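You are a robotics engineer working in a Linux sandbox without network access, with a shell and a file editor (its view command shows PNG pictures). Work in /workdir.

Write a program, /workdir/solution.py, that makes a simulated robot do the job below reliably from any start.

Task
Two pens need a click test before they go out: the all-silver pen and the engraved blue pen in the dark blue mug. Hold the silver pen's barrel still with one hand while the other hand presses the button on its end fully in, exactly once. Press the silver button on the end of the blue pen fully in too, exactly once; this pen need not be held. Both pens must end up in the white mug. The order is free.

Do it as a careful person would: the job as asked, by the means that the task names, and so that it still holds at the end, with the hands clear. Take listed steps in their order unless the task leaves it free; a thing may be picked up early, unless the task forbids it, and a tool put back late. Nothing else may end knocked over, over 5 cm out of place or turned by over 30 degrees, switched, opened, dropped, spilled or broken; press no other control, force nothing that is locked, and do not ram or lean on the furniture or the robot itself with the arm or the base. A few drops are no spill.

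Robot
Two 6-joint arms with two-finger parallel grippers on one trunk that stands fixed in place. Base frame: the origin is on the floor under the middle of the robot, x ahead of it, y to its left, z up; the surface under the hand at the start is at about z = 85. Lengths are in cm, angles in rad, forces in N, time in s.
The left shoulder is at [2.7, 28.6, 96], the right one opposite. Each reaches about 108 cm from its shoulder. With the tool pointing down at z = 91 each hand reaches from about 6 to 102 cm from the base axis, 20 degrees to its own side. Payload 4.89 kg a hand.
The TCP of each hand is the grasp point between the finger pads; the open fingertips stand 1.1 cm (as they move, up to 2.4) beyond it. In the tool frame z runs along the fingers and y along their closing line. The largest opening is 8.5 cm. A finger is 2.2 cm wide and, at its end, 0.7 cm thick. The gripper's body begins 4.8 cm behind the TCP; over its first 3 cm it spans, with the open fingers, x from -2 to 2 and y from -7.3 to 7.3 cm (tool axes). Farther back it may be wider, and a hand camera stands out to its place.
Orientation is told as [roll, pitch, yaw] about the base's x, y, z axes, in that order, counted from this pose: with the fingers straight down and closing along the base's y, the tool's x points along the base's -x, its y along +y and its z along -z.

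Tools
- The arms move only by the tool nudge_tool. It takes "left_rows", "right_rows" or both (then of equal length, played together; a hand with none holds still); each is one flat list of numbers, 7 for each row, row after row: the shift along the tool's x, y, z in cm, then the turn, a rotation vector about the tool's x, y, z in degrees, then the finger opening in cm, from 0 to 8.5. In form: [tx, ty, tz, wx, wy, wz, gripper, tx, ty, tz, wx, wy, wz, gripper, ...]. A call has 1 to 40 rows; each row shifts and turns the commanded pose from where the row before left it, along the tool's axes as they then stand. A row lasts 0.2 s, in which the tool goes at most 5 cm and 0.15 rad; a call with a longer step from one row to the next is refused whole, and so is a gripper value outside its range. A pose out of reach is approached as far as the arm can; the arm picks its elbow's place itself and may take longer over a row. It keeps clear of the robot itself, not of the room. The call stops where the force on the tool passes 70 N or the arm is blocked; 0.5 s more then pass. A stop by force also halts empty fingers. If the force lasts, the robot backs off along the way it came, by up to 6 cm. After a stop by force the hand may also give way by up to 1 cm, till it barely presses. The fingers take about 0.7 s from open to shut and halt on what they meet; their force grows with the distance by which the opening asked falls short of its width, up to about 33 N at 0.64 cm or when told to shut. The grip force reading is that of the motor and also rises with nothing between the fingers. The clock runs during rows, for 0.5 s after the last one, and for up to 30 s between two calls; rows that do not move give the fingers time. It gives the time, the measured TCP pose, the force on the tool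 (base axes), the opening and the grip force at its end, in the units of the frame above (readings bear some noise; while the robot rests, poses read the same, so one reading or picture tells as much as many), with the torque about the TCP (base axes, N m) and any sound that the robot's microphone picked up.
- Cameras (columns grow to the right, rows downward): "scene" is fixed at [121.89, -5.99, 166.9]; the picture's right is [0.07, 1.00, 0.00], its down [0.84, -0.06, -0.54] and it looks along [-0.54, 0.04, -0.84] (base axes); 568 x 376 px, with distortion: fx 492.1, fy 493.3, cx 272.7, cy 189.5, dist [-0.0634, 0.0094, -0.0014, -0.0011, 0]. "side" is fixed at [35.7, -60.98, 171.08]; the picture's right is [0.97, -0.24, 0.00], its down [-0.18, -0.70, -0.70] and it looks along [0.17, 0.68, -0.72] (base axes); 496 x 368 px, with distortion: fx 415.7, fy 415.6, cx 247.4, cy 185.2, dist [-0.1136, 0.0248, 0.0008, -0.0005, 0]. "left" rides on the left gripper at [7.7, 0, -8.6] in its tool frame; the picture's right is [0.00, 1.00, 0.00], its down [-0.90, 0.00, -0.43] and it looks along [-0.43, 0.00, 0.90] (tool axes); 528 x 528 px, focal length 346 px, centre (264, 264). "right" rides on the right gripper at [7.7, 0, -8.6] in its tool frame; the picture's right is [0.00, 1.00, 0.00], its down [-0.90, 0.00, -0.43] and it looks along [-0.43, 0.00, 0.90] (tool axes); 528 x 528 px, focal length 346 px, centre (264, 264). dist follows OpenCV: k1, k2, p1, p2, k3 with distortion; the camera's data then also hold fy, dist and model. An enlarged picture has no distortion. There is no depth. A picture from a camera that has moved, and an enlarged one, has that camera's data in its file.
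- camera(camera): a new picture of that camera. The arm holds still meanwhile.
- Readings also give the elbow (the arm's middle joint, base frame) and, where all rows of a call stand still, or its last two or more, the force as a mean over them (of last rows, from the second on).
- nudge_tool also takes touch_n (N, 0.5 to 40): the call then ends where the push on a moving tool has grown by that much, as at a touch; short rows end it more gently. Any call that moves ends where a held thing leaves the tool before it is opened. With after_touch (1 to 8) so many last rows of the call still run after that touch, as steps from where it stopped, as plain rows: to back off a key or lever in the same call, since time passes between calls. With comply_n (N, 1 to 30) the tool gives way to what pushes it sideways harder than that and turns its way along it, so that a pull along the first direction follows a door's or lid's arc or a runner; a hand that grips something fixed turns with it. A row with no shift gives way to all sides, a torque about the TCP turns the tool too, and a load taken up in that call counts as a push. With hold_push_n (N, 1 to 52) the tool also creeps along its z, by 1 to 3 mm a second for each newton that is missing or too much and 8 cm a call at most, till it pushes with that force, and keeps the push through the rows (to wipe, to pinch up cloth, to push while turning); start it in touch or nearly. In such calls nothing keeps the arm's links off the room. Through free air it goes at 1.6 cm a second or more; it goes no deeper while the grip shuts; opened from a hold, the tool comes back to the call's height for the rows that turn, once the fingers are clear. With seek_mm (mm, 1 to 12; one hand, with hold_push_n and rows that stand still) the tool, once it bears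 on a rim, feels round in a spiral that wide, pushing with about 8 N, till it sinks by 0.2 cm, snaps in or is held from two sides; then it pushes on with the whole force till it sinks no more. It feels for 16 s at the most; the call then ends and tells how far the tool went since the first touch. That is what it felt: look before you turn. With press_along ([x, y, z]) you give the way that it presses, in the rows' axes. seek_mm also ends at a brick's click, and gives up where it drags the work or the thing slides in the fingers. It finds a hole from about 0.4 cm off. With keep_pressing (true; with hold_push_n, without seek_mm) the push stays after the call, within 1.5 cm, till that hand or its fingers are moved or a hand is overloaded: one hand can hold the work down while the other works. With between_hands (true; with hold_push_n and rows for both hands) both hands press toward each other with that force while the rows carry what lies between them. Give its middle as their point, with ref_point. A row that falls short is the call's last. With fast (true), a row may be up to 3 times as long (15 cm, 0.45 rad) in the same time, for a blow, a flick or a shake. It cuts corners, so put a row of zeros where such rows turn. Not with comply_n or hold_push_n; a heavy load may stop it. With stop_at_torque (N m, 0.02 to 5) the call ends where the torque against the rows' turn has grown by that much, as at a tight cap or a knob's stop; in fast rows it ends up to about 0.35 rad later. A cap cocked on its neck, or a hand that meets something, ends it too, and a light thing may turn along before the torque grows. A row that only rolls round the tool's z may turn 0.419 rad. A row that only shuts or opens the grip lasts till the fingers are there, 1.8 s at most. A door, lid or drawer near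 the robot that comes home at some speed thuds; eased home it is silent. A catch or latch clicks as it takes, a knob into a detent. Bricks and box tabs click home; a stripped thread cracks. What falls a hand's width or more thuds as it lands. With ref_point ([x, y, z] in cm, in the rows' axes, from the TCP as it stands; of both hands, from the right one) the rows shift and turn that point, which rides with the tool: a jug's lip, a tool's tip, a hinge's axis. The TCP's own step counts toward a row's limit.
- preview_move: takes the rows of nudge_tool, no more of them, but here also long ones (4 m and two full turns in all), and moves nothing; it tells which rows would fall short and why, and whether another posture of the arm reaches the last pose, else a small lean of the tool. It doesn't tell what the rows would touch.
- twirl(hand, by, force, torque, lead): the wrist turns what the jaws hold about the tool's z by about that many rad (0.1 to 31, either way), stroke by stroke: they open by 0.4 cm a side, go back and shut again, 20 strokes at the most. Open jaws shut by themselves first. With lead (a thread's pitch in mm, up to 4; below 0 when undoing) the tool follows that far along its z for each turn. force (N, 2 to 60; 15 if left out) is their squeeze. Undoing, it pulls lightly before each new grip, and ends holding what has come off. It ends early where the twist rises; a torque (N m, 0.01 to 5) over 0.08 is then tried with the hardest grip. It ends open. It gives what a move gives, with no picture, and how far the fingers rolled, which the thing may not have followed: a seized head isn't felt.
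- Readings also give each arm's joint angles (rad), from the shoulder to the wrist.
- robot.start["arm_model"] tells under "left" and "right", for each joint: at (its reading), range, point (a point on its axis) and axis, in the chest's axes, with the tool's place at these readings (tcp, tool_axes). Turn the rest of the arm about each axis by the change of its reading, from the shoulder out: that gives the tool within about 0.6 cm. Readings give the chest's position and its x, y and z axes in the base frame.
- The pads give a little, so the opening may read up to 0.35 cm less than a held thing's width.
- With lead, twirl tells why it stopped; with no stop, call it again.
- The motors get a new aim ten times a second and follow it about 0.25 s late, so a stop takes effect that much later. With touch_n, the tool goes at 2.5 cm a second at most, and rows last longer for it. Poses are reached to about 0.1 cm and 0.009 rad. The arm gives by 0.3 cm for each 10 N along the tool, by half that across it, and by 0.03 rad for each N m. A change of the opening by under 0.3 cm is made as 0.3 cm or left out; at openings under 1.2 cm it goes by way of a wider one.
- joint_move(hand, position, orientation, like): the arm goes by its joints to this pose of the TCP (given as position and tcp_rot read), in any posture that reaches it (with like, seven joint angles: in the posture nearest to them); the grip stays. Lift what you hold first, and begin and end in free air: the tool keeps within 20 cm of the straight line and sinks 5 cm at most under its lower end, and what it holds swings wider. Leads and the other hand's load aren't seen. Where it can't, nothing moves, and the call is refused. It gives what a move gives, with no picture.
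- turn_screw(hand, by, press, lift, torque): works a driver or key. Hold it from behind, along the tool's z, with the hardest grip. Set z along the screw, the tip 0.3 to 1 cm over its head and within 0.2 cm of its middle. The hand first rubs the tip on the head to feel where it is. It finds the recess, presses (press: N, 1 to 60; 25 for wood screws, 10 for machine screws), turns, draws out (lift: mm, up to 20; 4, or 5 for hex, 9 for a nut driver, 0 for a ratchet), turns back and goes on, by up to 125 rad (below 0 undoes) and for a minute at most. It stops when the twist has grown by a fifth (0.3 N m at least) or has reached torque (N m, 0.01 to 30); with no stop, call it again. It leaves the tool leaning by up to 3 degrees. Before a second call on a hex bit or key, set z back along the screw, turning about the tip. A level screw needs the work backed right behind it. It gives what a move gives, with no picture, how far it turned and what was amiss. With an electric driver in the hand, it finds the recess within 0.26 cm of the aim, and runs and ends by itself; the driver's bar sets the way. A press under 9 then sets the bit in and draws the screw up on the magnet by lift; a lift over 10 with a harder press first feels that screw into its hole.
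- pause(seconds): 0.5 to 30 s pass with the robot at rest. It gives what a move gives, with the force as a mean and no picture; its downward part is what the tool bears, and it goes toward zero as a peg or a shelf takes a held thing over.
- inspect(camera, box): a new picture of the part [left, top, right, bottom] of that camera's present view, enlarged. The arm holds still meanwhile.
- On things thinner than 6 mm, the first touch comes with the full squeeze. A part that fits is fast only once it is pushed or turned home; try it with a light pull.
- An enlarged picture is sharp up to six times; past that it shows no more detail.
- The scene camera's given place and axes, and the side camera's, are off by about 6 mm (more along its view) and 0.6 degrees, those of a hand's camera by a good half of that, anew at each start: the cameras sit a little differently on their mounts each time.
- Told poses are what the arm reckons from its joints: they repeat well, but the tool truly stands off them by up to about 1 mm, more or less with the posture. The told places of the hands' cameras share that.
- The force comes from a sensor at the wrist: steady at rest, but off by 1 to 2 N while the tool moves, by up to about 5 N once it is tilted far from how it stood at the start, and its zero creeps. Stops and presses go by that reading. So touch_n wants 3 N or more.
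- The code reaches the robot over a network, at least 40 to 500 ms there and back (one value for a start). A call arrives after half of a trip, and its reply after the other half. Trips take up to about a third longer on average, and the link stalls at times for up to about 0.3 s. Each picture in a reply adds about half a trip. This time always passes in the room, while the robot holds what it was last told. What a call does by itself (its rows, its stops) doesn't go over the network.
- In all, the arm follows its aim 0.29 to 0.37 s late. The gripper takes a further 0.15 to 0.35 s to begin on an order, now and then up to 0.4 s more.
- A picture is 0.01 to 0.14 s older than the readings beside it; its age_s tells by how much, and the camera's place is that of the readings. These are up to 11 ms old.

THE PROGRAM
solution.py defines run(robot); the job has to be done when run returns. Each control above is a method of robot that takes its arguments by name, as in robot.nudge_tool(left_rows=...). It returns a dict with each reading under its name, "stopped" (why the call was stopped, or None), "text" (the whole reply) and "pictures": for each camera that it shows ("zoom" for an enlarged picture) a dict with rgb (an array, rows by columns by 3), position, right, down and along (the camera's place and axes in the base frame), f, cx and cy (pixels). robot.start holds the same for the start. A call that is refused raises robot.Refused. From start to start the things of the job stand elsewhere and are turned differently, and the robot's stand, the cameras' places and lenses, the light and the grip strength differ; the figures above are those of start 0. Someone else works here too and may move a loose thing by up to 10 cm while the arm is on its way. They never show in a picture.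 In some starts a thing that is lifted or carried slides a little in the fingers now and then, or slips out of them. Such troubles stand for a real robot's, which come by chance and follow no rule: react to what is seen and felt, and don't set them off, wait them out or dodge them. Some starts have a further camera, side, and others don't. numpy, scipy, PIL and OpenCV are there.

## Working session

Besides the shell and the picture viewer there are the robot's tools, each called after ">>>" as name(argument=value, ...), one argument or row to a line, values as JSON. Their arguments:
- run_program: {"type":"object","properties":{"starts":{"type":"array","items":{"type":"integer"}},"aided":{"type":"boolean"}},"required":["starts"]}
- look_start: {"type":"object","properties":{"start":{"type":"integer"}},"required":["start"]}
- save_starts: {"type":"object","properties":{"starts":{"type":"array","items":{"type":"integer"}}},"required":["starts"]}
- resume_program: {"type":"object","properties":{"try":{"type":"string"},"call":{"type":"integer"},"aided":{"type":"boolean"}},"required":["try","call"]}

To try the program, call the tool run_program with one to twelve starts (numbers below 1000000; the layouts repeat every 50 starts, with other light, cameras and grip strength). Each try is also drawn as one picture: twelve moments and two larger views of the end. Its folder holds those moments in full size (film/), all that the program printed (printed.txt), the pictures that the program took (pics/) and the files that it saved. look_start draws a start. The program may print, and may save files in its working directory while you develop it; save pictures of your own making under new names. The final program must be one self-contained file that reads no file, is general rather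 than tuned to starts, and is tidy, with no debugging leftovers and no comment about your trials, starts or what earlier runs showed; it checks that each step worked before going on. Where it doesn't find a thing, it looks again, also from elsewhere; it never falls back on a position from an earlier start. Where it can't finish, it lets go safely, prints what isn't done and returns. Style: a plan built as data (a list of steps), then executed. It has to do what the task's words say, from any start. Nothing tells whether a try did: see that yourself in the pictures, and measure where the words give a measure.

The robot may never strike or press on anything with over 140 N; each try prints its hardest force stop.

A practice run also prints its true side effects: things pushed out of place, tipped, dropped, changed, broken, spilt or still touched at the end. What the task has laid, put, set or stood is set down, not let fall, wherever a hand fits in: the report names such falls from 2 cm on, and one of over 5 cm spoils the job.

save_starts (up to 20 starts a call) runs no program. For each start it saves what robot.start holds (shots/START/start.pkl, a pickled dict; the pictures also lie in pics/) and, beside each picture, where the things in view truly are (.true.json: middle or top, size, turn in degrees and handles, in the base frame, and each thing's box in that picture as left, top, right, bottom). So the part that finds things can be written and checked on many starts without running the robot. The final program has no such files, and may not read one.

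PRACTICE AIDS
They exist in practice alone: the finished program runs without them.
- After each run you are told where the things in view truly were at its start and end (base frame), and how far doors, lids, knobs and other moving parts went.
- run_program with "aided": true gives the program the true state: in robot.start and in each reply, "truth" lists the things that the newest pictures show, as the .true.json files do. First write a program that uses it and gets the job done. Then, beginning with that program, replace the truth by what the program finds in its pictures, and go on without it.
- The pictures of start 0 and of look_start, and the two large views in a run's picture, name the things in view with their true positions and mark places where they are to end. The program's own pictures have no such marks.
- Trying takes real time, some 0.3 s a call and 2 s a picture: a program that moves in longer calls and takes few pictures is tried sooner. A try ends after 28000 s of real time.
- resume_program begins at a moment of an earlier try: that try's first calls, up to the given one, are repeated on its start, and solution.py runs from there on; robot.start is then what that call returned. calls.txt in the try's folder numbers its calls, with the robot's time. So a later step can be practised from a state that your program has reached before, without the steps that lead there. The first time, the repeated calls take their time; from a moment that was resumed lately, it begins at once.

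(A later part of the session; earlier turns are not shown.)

```bash
cd /workdir; python3 - <<'E'
import json
for s in (1,8,12,28,33):
    print('---',s)
    for x in json.load(open(f'shots/{s}/pics/000_scene.true.json'))['things']: print(x)
E
python3 - <<'E'
from PIL import Image, ImageDraw
import os
os.makedirs('/workdir/v',exist_ok=True)
for name,rng in (('a',range(0,12)),('b',range(12,24))):
    W,H=568,376
    im=Image.new('RGB',(W*3,H*4))
    for i,s in enumerate(rng):
        p=Image.open(f'/workdir/shots/{s}/pics/000_scene.png').convert('RGB')
        ImageDraw.Draw(p).text((4,4),str(s),fill=(255,255,0))
        im.paste(p,((i%3)*W,(i//3)*H))
    im.save(f'/workdir/v/scene_{name}.png')
E
```

```text
--- 1
{'name': 'blank ballpoint pen', 'centre': [73.7, -8.2, 85.7], 'size': [1.5, 1.0, 12.7], 'yaw': 90.0, 'tilt': 90, 'foot_top_z': [84.9, 86.6], 'box': [350, 230, 398, 248]}
{'name': 'pen button', 'centre': [66.8, -8.1, 85.5], 'moves': 'slides', 'axis': [1.0, 0.0, 0.0], 'now': -0.0, 'shut_open': [0.0, 0.5]}
{'name': 'mug', 'centre': [31.5, 4.7, 89.7], 'size': [11.6, 7.8, 9.5], 'yaw': 124.0, 'tilt': 0, 'foot_top_z': [85.0, 94.5], 'handles': [[28.5, 9.1, 90.5]], 'box': [145, 215, 198, 276]}
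{'name': 'pen button', 'centre': [87.1, 6.5, 97.0], 'moves': 'slides', 'axis': [-0.26, 0.42, -0.87], 'now': -0.0, 'shut_open': [0.0, 0.5]}
{'name': 'engraved ballpoint pen', 'centre': [85.1, 9.3, 91.1], 'size': [1.5, 1.0, 12.7], 'yaw': 31.0, 'tilt': 30, 'foot_top_z': [85.3, 96.8], 'box': [378, 151, 389, 161]}
{'name': 'narrow hinged door', 'centre': [52.9, -44.9, 132.1], 'handles': [[52.4, -51.8, 108.0]], 'moves': 'turns', 'axis': [0.0, 0.0, 1.0], 'pivot': [57.2, -39.8, 85.0], 'now': 125.0, 'shut_open': [0.0, 127.0], 'box': [403, -12, 538, 391]}
{'name': 'side hatch', 'centre': [84.9, 24.3, 133.6], 'handles': [[85.0, 29.0, 115.6]], 'moves': 'slides', 'axis': [0.0, 0.0, 1.0], 'now': 28.9, 'shut_open': [0.0, 28.9], 'box': [314, 35, 321, 63]}
--- 8
{'name': 'blank ballpoint pen', 'centre': [83.7, -13.2, 85.7], 'size': [1.5, 1.0, 12.7], 'yaw': 90.0, 'tilt': 90, 'foot_top_z': [84.9, 86.6], 'box': [200, 263, 208, 325]}
{'name': 'pen button', 'centre': [76.8, -13.1, 85.5], 'moves': 'slides', 'axis': [1.0, 0.0, 0.0], 'now': -0.0, 'shut_open': [0.0, 0.5]}
{'name': 'mug', 'centre': [52.0, -9.2, 89.7], 'size': [11.6, 7.8, 9.5], 'yaw': -103.0, 'tilt': 0, 'foot_top_z': [85.0, 94.5], 'handles': [[50.8, -14.4, 90.5]], 'box': [199, 130, 251, 184]}
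{'name': 'pen button', 'centre': [97.1, 1.5, 97.0], 'moves': 'slides', 'axis': [-0.26, 0.42, -0.87], 'now': -0.0, 'shut_open': [0.0, 0.5], 'box': [289, 324, 295, 329]}
{'name': 'engraved ballpoint pen', 'centre': [95.1, 4.3, 91.1], 'size': [1.5, 1.0, 12.7], 'yaw': 31.0, 'tilt': 30, 'foot_top_z': [85.3, 96.8], 'box': [291, 323, 321, 339]}
{'name': 'narrow hinged door', 'centre': [62.9, -49.9, 132.1], 'handles': [[62.4, -56.8, 108.0]], 'moves': 'turns', 'axis': [0.0, 0.0, 1.0], 'pivot': [67.2, -44.8, 85.0], 'now': 125.0, 'shut_open': [0.0, 127.0], 'box': [-26, 73, 56, 227]}
{'name': 'blank ballpoint pen', 'centre': [69.9, 35.4, 86.2], 'size': [1.5, 1.0, 12.7], 'yaw': 90.0, 'tilt': 90, 'foot_top_z': [85.5, 87.0]}
{'name': 'blank ballpoint pen', 'centre': [69.9, 38.5, 86.2], 'size': [1.5, 1.0, 12.7], 'yaw': -90.0, 'tilt': 90, 'foot_top_z': [85.5, 87.0]}
{'name': 'pen tray', 'centre': [70.5, 40.0, 85.5], 'size': [20.0, 16.0, 1.1], 'yaw': -90.0, 'tilt': 0, 'foot_top_z': [85.0, 86.1], 'box': [415, 210, 438, 257]}
{'name': 'blank ballpoint pen', 'centre': [69.9, 41.4, 86.2], 'size': [1.5, 1.0, 12.7], 'yaw': 90.0, 'tilt': 90, 'foot_top_z': [85.5, 87.0]}
{'name': 'side hatch', 'centre': [94.9, 19.3, 133.6], 'handles': [[95.0, 24.0, 115.6]], 'moves': 'slides', 'axis': [0.0, 0.0, 1.0], 'now': 28.9, 'shut_open': [0.0, 28.9], 'box': [408, -14, 573, 310]}
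--- 12
{'name': 'blank ballpoint pen', 'centre': [83.7, -18.2, 85.7], 'size': [1.5, 1.0, 12.7], 'yaw': 90.0, 'tilt': 90, 'foot_top_z': [84.9, 86.6], 'box': [251, 295, 285, 337]}
{'name': 'pen button', 'centre': [76.8, -18.1, 85.5], 'moves': 'slides', 'axis': [1.0, 0.0, 0.0], 'now': -0.0, 'shut_open': [0.0, 0.5]}
{'name': 'mug', 'centre': [40.2, -9.9, 89.7], 'size': [11.6, 7.8, 9.5], 'yaw': -110.0, 'tilt': 0, 'foot_top_z': [85.0, 94.5], 'handles': [[38.3, -14.9, 90.5]], 'box': [191, 177, 224, 202]}
{'name': 'engraved ballpoint pen', 'centre': [95.1, -0.7, 91.1], 'size': [1.5, 1.0, 12.7], 'yaw': 31.0, 'tilt': 30, 'foot_top_z': [85.3, 96.8]}
{'name': 'narrow hinged door', 'centre': [62.9, -54.9, 132.1], 'handles': [[62.4, -61.8, 108.0]], 'moves': 'turns', 'axis': [0.0, 0.0, 1.0], 'pivot': [67.2, -49.8, 85.0], 'now': 125.0, 'shut_open': [0.0, 127.0], 'box': [55, 263, 116, 340]}
--- 28
{'name': 'blank ballpoint pen', 'centre': [83.7, -18.2, 85.7], 'size': [1.5, 1.0, 12.7], 'yaw': 90.0, 'tilt': 90, 'foot_top_z': [84.9, 86.6], 'box': [212, 239, 227, 304]}
{'name': 'pen button', 'centre': [76.8, -18.1, 85.5], 'moves': 'slides', 'axis': [1.0, 0.0, 0.0], 'now': -0.0, 'shut_open': [0.0, 0.5]}
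{'name': 'mug', 'centre': [54.0, -15.5, 89.7], 'size': [11.6, 7.8, 9.5], 'yaw': -163.0, 'tilt': 0, 'foot_top_z': [85.0, 94.5], 'handles': [[48.9, -17.2, 90.5]], 'box': [232, 105, 273, 167]}
{'name': 'pen button', 'centre': [97.1, -3.5, 97.0], 'moves': 'slides', 'axis': [-0.26, 0.42, -0.87], 'now': -0.0, 'shut_open': [0.0, 0.5], 'box': [298, 321, 304, 327]}
{'name': 'engraved ballpoint pen', 'centre': [95.1, -0.7, 91.1], 'size': [1.5, 1.0, 12.7], 'yaw': 31.0, 'tilt': 30, 'foot_top_z': [85.3, 96.8], 'box': [299, 320, 334, 337]}
{'name': 'narrow hinged door', 'centre': [62.9, -54.9, 132.1], 'handles': [[62.4, -61.8, 108.0]], 'moves': 'turns', 'axis': [0.0, 0.0, 1.0], 'pivot': [67.2, -49.8, 85.0], 'now': 125.0, 'shut_open': [0.0, 127.0], 'box': [-9, 28, 78, 182]}
{'name': 'blank ballpoint pen', 'centre': [69.9, 30.4, 86.2], 'size': [1.5, 1.0, 12.7], 'yaw': 90.0, 'tilt': 90, 'foot_top_z': [85.5, 87.0]}
{'name': 'blank ballpoint pen', 'centre': [69.9, 33.5, 86.2], 'size': [1.5, 1.0, 12.7], 'yaw': -90.0, 'tilt': 90, 'foot_top_z': [85.5, 87.0]}
{'name': 'blank ballpoint pen', 'centre': [69.9, 36.4, 86.2], 'size': [1.5, 1.0, 12.7], 'yaw': 90.0, 'tilt': 90, 'foot_top_z': [85.5, 87.0]}
{'name': 'pen tray', 'centre': [70.5, 35.0, 85.5], 'size': [20.0, 16.0, 1.1], 'yaw': -90.0, 'tilt': 0, 'foot_top_z': [85.0, 86.1]}
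{'name': 'emergency stop', 'centre': [89.3, 35.5, 102.7], 'handles': [[88.7, 35.5, 102.7]], 'moves': 'slides', 'axis': [1.0, 0.0, 0.0], 'now': 0.0, 'shut_open': [0.0, 0.8]}
{'name': 'side hatch', 'centre': [94.9, 14.3, 133.6], 'handles': [[95.0, 19.0, 115.6]], 'moves': 'slides', 'axis': [0.0, 0.0, 1.0], 'now': 28.9, 'shut_open': [0.0, 28.9], 'box': [445, -12, 571, 344]}
--- 33
{'name': 'blank ballpoint pen', 'centre': [78.7, -13.1, 85.7], 'size': [1.5, 1.0, 12.7], 'yaw': 90.0, 'tilt': 90, 'foot_top_z': [84.9, 86.6], 'box': [231, 290, 256, 341]}
{'name': 'pen button', 'centre': [71.8, -13.1, 85.5], 'moves': 'slides', 'axis': [1.0, 0.0, 0.0], 'now': -0.0, 'shut_open': [0.0, 0.5]}
{'name': 'mug', 'centre': [45.3, -9.8, 89.7], 'size': [11.6, 7.8, 9.5], 'yaw': -8.0, 'tilt': 0, 'foot_top_z': [85.0, 94.5], 'handles': [[50.6, -10.5, 90.5]], 'box': [190, 174, 223, 219]}
{'name': 'pen button', 'centre': [92.1, 1.6, 97.0], 'moves': 'slides', 'axis': [-0.26, 0.42, -0.87], 'now': -0.0, 'shut_open': [0.0, 0.5]}
{'name': 'engraved ballpoint pen', 'centre': [90.1, 4.3, 91.1], 'size': [1.5, 1.0, 12.7], 'yaw': 31.0, 'tilt': 30, 'foot_top_z': [85.3, 96.8], 'box': [344, 301, 355, 310]}
{'name': 'narrow hinged door', 'centre': [57.9, -49.9, 132.1], 'handles': [[57.4, -56.8, 108.0]], 'moves': 'turns', 'axis': [0.0, 0.0, 1.0], 'pivot': [62.2, -44.8, 85.0], 'now': 125.0, 'shut_open': [0.0, 127.0], 'box': [3, 179, 75, 304]}
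{'name': 'blank ballpoint pen', 'centre': [64.9, 35.4, 86.2], 'size': [1.5, 1.0, 12.7], 'yaw': 90.0, 'tilt': 90, 'foot_top_z': [85.5, 87.0], 'box': [400, 212, 410, 224]}
{'name': 'blank ballpoint pen', 'centre': [64.9, 38.6, 86.2], 'size': [1.5, 1.0, 12.7], 'yaw': -90.0, 'tilt': 90, 'foot_top_z': [85.5, 87.0], 'box': [402, 203, 419, 220]}
{'name': 'side hatch', 'centre': [89.9, 19.3, 133.6], 'handles': [[90.0, 24.0, 115.6]], 'moves': 'slides', 'axis': [0.0, 0.0, 1.0], 'now': 28.9, 'shut_open': [0.0, 28.9], 'box': [398, -15, 574, 226]}
{'name': 'pen tray', 'centre': [65.5, 40.0, 85.5], 'size': [20.0, 16.0, 1.1], 'yaw': -90.0, 'tilt': 0, 'foot_top_z': [85.0, 86.1], 'box': [395, 182, 455, 236]}
{'name': 'emergency stop', 'centre': [84.3, 40.6, 102.7], 'handles': [[83.7, 40.6, 102.7]], 'moves': 'slides', 'axis': [1.0, 0.0, 0.0], 'now': 0.0, 'shut_open': [0.0, 0.8]}
{'name': 'blank ballpoint pen', 'centre': [64.9, 41.4, 86.2], 'size': [1.5, 1.0, 12.7], 'yaw': 90.0, 'tilt': 90, 'foot_top_z': [85.5, 87.0], 'box': [404, 196, 428, 217]}
{'name': 'aluminium name plate', 'centre': [78.5, 29.5, 85.1], 'size': [8.5, 4.5, 0.2], 'yaw': -2.0, 'tilt': 0, 'foot_top_z': [85.0, 85.2], 'box': [392, 236, 428, 266]}
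```

View /workdir/v/scene_a.png

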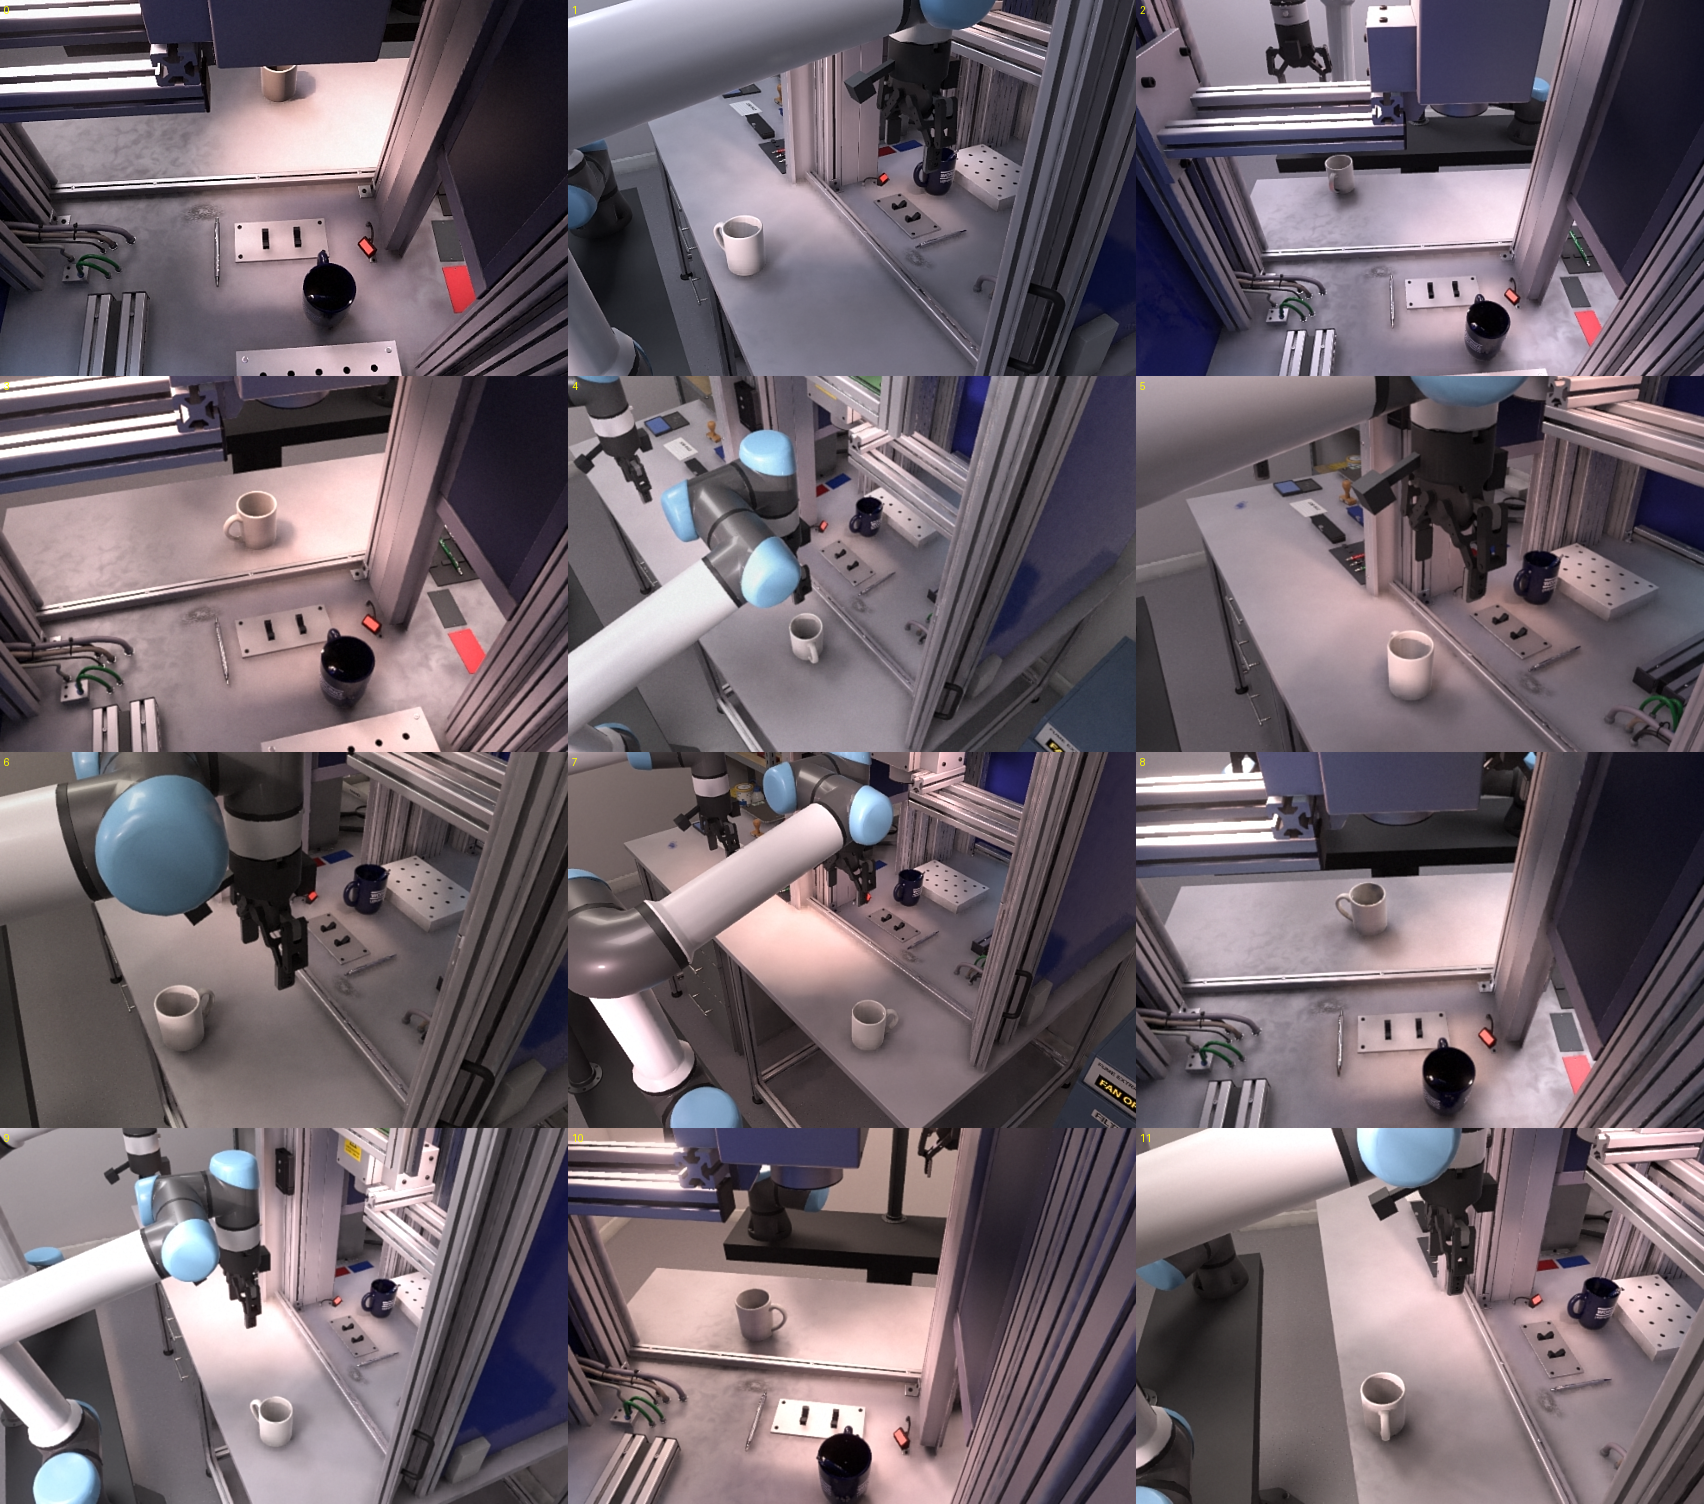

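```bash
cd /workdir; python3 - <<'E'
from PIL import Image, ImageDraw
import os
W,H=528,528
im=Image.new('RGB',(W*4,H*3))
for i,s in enumerate([1,3,8,12,19,24]):
    for j,c in enumerate(['right','left']):
        p=Image.open(f'/workdir/shots/{s}/pics/000_{c}.png').convert('RGB')
        ImageDraw.Draw(p).text((4,4),str(s)+c,fill=(255,255,0))
        k=i*2+j
        im.paste(p,((k%4)*W,(k//4)*H))
im.save(f'/workdir/v/hands_a.png')
W,H=496,368
im=Image.new('RGB',(W*4,H*4))
for i,s in enumerate(range(1,17)):
    p=Image.open(f'/workdir/shots/{s}/pics/000_side.png').convert('RGB')
    ImageDraw.Draw(p).text((4,4),str(s),fill=(255,255,0))
    im.paste(p,((i%4)*W,(i//4)*H))
im.save(f'/workdir/v/side_a.png')
E
```

```text
(no output)
```

View /workdir/v/hands_a.png

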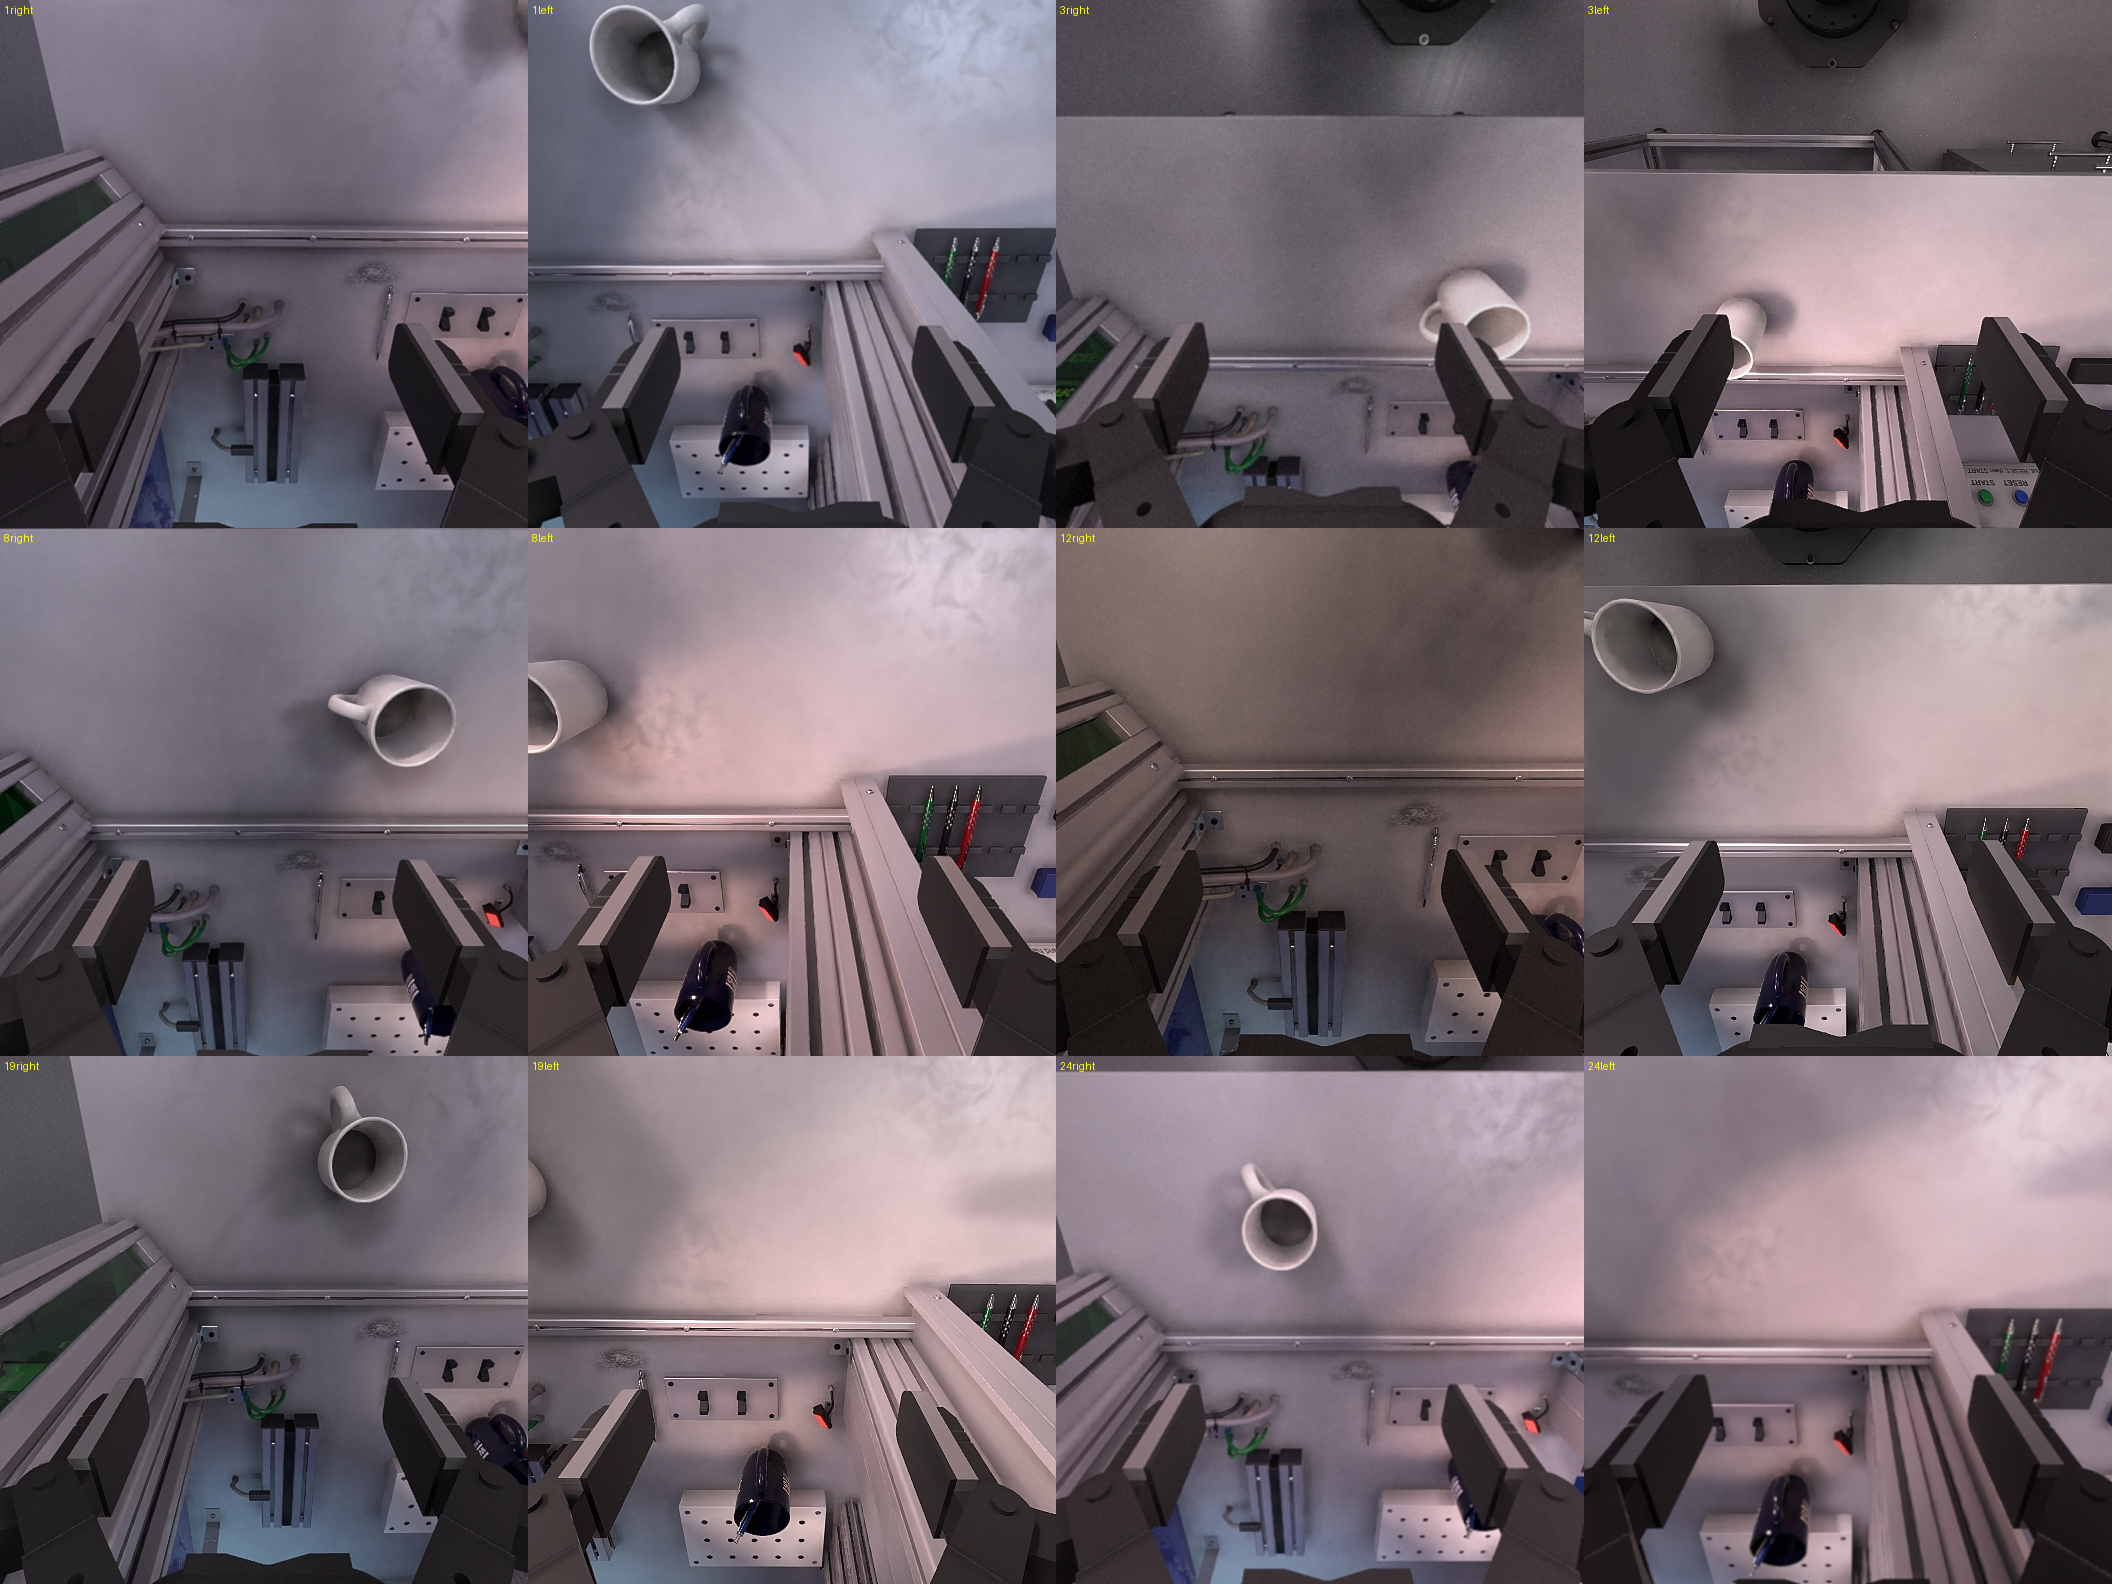

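View /workdir/v/side_a.png

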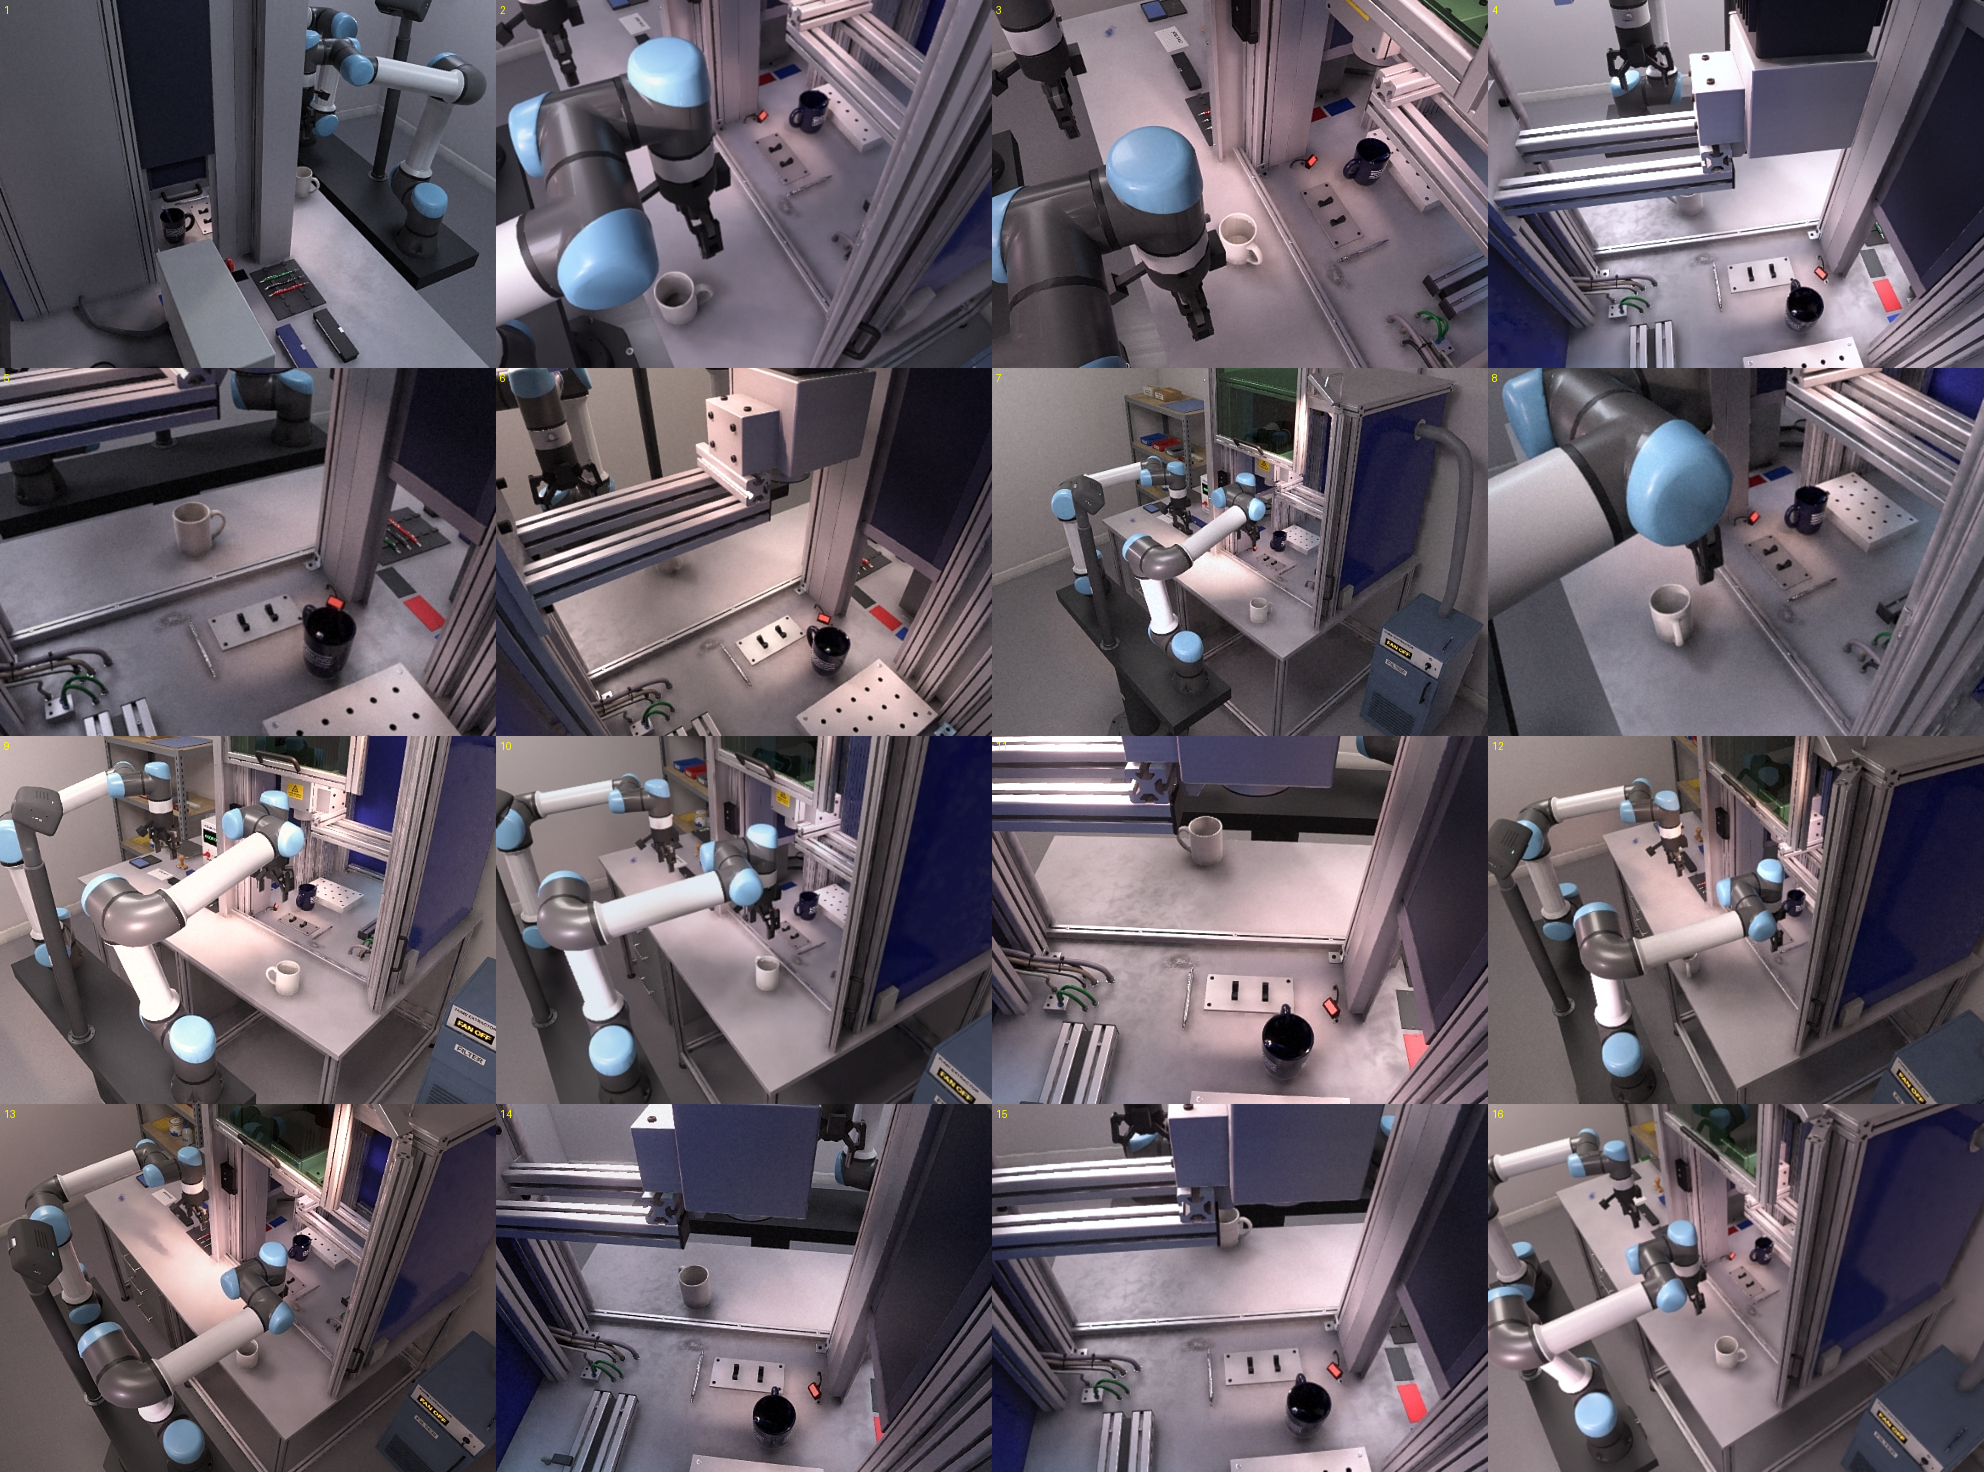

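```bash
mkdir -p /workdir/dev; cd /workdir; cat > dev/geo.py <<'E'
import json,pickle,numpy as np,cv2
def start(s): return pickle.load(open(f'/workdir/shots/{s}/start.pkl','rb'))
def truth(s): return json.load(open(f'/workdir/shots/{s}/pics/000_scene.true.json'))['things']
def off(s):
    p=[t for t in truth(s) if t['name']=='narrow hinged door'][0]['pivot']
    return np.array([p[0]-67.2,p[1]+44.8,0])
def KD(c):
    K=np.array([[c['f'],0,c['cx']],[0,c.get('fy',c['f']),c['cy']],[0,0,1.]])
    return K,np.array(c.get('dist',np.zeros(5)),float)
def Rm(c): return np.array([c['right'],c['down'],c['along']],float)
def proj(c,P):
    P=np.atleast_2d(P).astype(float);K,D=KD(c)
    q=(P-c['position'])@Rm(c).T
    return cv2.projectPoints(q,np.zeros(3),np.zeros(3),K,D)[0][:,0],q
def ray(c,uv):
    K,D=KD(c)
    n=cv2.undistortPoints(np.array(uv,float).reshape(1,1,2),K,D)[0,0]
    d=np.array([n[0],n[1],1])@Rm(c); return d/np.linalg.norm(d)
def tri(rays):
    A=np.zeros((3,3));b=np.zeros(3)
    for o,d in rays:
        M=np.eye(3)-np.outer(d,d);A+=M;b+=M@o
    p=np.linalg.solve(A,b)
    return p,[float(np.linalg.norm(np.cross(p-o,d)).round(2)) for o,d in rays]
def cam(s,name):
    c=dict(start(s)['pictures'][name]); c['position']=np.array(c['position'])-off(s); return c
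def onz(c,uv,z):
    d=ray(c,uv);return c['position']+d*(z-c['position'][2])/d[2]
def grid(img,k=2,step=50):
    im=cv2.resize(img,None,fx=k,fy=k,interpolation=cv2.INTER_CUBIC).copy()
    for x in range(0,img.shape[1],step):
        cv2.line(im,(x*k,0),(x*k,8),(255,255,0),1);cv2.putText(im,str(x),(x*k+2,18),0,.4,(255,255,0))
    for y in range(0,img.shape[0],step):
        cv2.line(im,(0,y*k),(8,y*k),(255,255,0),1);cv2.putText(im,str(y),(10,y*k+4),0,.4,(255,255,0))
    return im
def save(p,im): cv2.imwrite(p,im[...,::-1])
E
cat > solution.py <<'E'
import numpy as np, pickle, os
from scipy.spatial.transform import Rotation as Rot
R0=np.diag([-1.,1,-1])
def pose(r,h):
    return np.array(r[h+'_position'],float),Rot.from_euler('xyz',r[h+'_tcp_rot']).as_matrix()@R0
def rows(p0,Ra,p1,Rb,g):
    w=Rot.from_matrix(Ra.T@Rb).as_rotvec()
    n=int(max(1,np.ceil(np.linalg.norm(p1-p0)/3.5),np.ceil(np.linalg.norm(w)/0.12)))
    out=[];R=Ra
    for i in range(n):
        out+=list(R.T@(p1-p0)/n)+list(np.degrees(w/n))+[g]
        R=R@Rot.from_rotvec(w/n).as_matrix()
    return [float(x) for x in out]
def E(r,p,y): return Rot.from_euler('xyz',[r,p,y],degrees=True).as_matrix()@R0
def run(robot):
    print(os.getcwd(),os.listdir('.'),os.path.exists('/workdir/dev/geo.py'))
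    st={'r':robot.start}
    def go(h,p,R,g=8.5):
        p0,Ra=pose(st['r'],h)
        r=robot.nudge_tool(**{h+'_rows':rows(p0,Ra,np.array(p,float),R,g)})
        st['r']=r
        print(r['text']);print(list(r.keys()),list(r['pictures']))
        return r
    go('left',[35,25,120],E(0,0,0))
    go('right',[50,-20,120],E(0,-45,0))
    r=robot.camera(camera='right');print(r['text'])
    go('right',[55,-20,125],E(0,-80,0))
    robot.camera(camera='right')
    go('right',[55,-5,125],E(0,-80,0))
    robot.camera(camera='right')
    go('right',[55,-30,130],E(0,-80,20))
    robot.camera(camera='right')
    go('right',[50,-20,120],E(0,-45,0))
    go('right',[45,-15,112],E(0,0,0))
    go('left',[45,15,115],E(-60,0,0),0)
    r=robot.camera(camera='left')
    r=robot.inspect(camera='left',box=[100,100,400,400]);print(r['text'],{k:(v if k!='rgb' else v.shape) for k,v in r['pictures']['zoom'].items()})
E
```

```text
(no output)
```

>>> run_program(
  starts=[0],
  aided=true,
)

```text
start 0: the program ran to its end; ended at 17 s after 14 calls; force stops 0; side effects: none; picture: runs/004_start0/film.png
truly, at the start (base frame, cm): blank ballpoint pen middle [83.7, -13.1, 85.7], turned 90.0 degrees; mug middle [42.2, 0.7, 89.7], turned -175.0 degrees; pen button middle [97.1, 1.6, 97.0], slid to -0.0 (shut 0.0, open 0.5); engraved ballpoint pen middle [95.1, 4.3, 91.1], turned 31.0 degrees; narrow hinged door middle [62.9, -49.9, 132.1], turned to 125.0 degrees (shut 0.0, open 127.0)
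truly, at the end (base frame, cm): blank ballpoint pen middle [83.7, -13.1, 85.7], turned 90.0 degrees; pen button middle [76.8, -13.1, 85.5], slid to -0.0 (shut 0.0, open 0.5); mug middle [42.2, 0.7, 89.7], turned -175.0 degrees; pen button middle [97.1, 1.6, 97.0], slid to -0.0 (shut 0.0, open 0.5); engraved ballpoint pen middle [95.1, 4.3, 91.1], turned 31.0 degrees; narrow hinged door middle [62.9, -49.9, 132.1], turned to 125.0 degrees (shut 0.0, open 127.0)
truly, parts that move: pen button slides from 0 (shut) to 5 (open) mm: -0 at the start, -0 to -0 on the way, -0 at the end; narrow hinged door turns from 0 (shut) to 127 (open) degrees: 125 at the start, 125 to 125 on the way, 125 at the end
eft_joint angles: [0.12, -0.419, 0.0, 1.749, 1.33, 1.571, 0.12]
left_elbow: [-11.21, 43.41, 134.8]
right_position: [44.97, -15.06, 112.02]
right_tcp_rot: [0.0, -0.002, -0.004]
right_contact_force: [0.8, 0.0, -0.1]
right_torque: [-0.01, 0.09, 0.02]
right_opening: 8.53
right_finger_force: 0.1
right_joint angles: [0.318, -0.089, 0.0, 1.714, 1.627, 1.571, 0.321]
right_elbow: [2.19, -42.51, 138.31]
right joints allow a turn about the tool's z of: [2.618, -3.316]
chest position: [-0.01, -0.02, 96.0]
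chest axes: [[1.0, 0.0, 0.0002], [0.0, 1.0, 0.0001], [-0.0002, -0.0001, 1.0]]
['stopped', 'text', 'clock', 'left_position', 'left_tcp_rot', 'left_contact_force', 'left_torque', 'left_opening', 'left_finger_force', 'left_joint angles', 'left_elbow', 'right_position', 'right_tcp_rot', 'right_contact_force', 'right_torque', 'right_opening', 'right_finger_force', 'right_joint angles', 'right_elbow', "right joints allow a turn about the tool's z of", 'chest position', 'chest axes', 'truth', 'pictures'] []
clock: 16.6
left_position: [45.05, 15.03, 114.97]
left_tcp_rot: [-1.045, -0.001, 0.0]
left_contact_force: [0.3, -0.9, 1.0]
left_torque: [0.16, 0.15, -0.06]
left_opening: 0.0
left_finger_force: 24.1
left_joint angles: [-0.194, -0.26, 0.0, 2.005, 1.428, 0.555, -0.374]
left_elbow: [-4.61, 39.22, 137.1]
right_position: [44.99, -15.07, 112.03]
right_tcp_rot: [0.002, -0.002, -0.002]
right_contact_force: [0.4, 0.4, -0.7]
right_torque: [-0.06, 0.06, 0.0]
right_opening: 8.53
right_finger_force: 0.0
right_joint angles: [0.318, -0.089, 0.0, 1.714, 1.627, 1.571, 0.321]
right_elbow: [2.19, -42.51, 138.31]
left joints allow a turn about the tool's z of: [2.618, -3.316]
chest position: [0.0, -0.02, 96.0]
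chest axes: [[1.0, 0.0, 0.0], [0.0, 1.0, 0.0001], [0.0, -0.0001, 1.0]]
['stopped', 'text', 'clock', 'left_position', 'left_tcp_rot', 'left_contact_force', 'left_torque', 'left_opening', 'left_finger_force', 'left_joint angles', 'left_elbow', 'right_position', 'right_tcp_rot', 'right_contact_force', 'right_torque', 'right_opening', 'right_finger_force', 'right_joint angles', 'right_elbow', "left joints allow a turn about the tool's z of", 'chest position', 'chest axes', 'truth', 'pictures'] []
1.76 times; it has an f, cx and cy of its own {'position': array([ 37.56,  22.42, 119.28]), 'right': array([ 0.0021,  0.5   , -0.866 ]), 'down': array([0.9024, 0.3723, 0.2172]), 'along': array([ 0.4311, -0.7819, -0.4504]), 'f': 608.0, 'cx': 288.6, 'cy': 288.6, 'age_s': 0.02, 'rgb': (528, 528, 3)}
```

```bash
cd /workdir; ls runs/004_start0 runs/004_start0/pics; cat runs/004_start0/calls.txt | cut -c1-150; head -1 runs/004_start0/printed.txt; cat > dev/mont.py <<'E'
import sys
from PIL import Image, ImageDraw
def mont(files,out,cols=3,scale=1.0):
    ims=[Image.open(f).convert('RGB') for f in files]
    W=int(max(i.width for i in ims)*scale);H=int(max(i.height for i in ims)*scale)
    m=Image.new('RGB',(W*min(cols,len(ims)),H*((len(ims)+cols-1)//cols)))
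    for k,(i,f) in enumerate(zip(ims,files)):
        i=i.resize((int(i.width*scale),int(i.height*scale)),Image.LANCZOS)
        ImageDraw.Draw(i).text((4,4),'/'.join(f.split('/')[-3:]),fill=(255,255,0))
        m.paste(i,((k%cols)*W,(k//cols)*H))
    m.save(out)
if __name__=='__main__':
    mont(sys.argv[4:],sys.argv[1],int(sys.argv[2]),float(sys.argv[3]))
E
python3 dev/mont.py v/m.png 3 1 $(ls runs/004_start0/pics/*.png | grep -v 000_)
```

```text
runs/004_start0:
calls.txt
film
film.png
pics
printed.txt
solution.py

runs/004_start0/pics:
000_left.json
000_left.png
000_right.json
000_right.png
000_scene.json
000_scene.png
000_side.json
000_side.png
003_right.json
003_right.png
006_right.json
006_right.png
008_right.json
008_right.png
010_right.json
010_right.png
015_left.json
015_left.png
016_zoom.json
016_zoom.png
1 1.5 s nudge_tool
2 3.6 s nudge_tool
3 3.6 s camera
4 5.6 s nudge_tool
5 5.7 s camera
6 7.4 s nudge_tool
7 7.5 s camera
8 9.8 s nudge_tool
9 9.9 s camera
10 12.0 s nudge_tool
11 14.1 s nudge_tool
12 16.6 s nudge_tool
13 16.7 s camera
14 16.8 s inspect
/workdir/runs/004_start0 ['.link', 'solution.py', 'printed.txt', 'pics'] True
```

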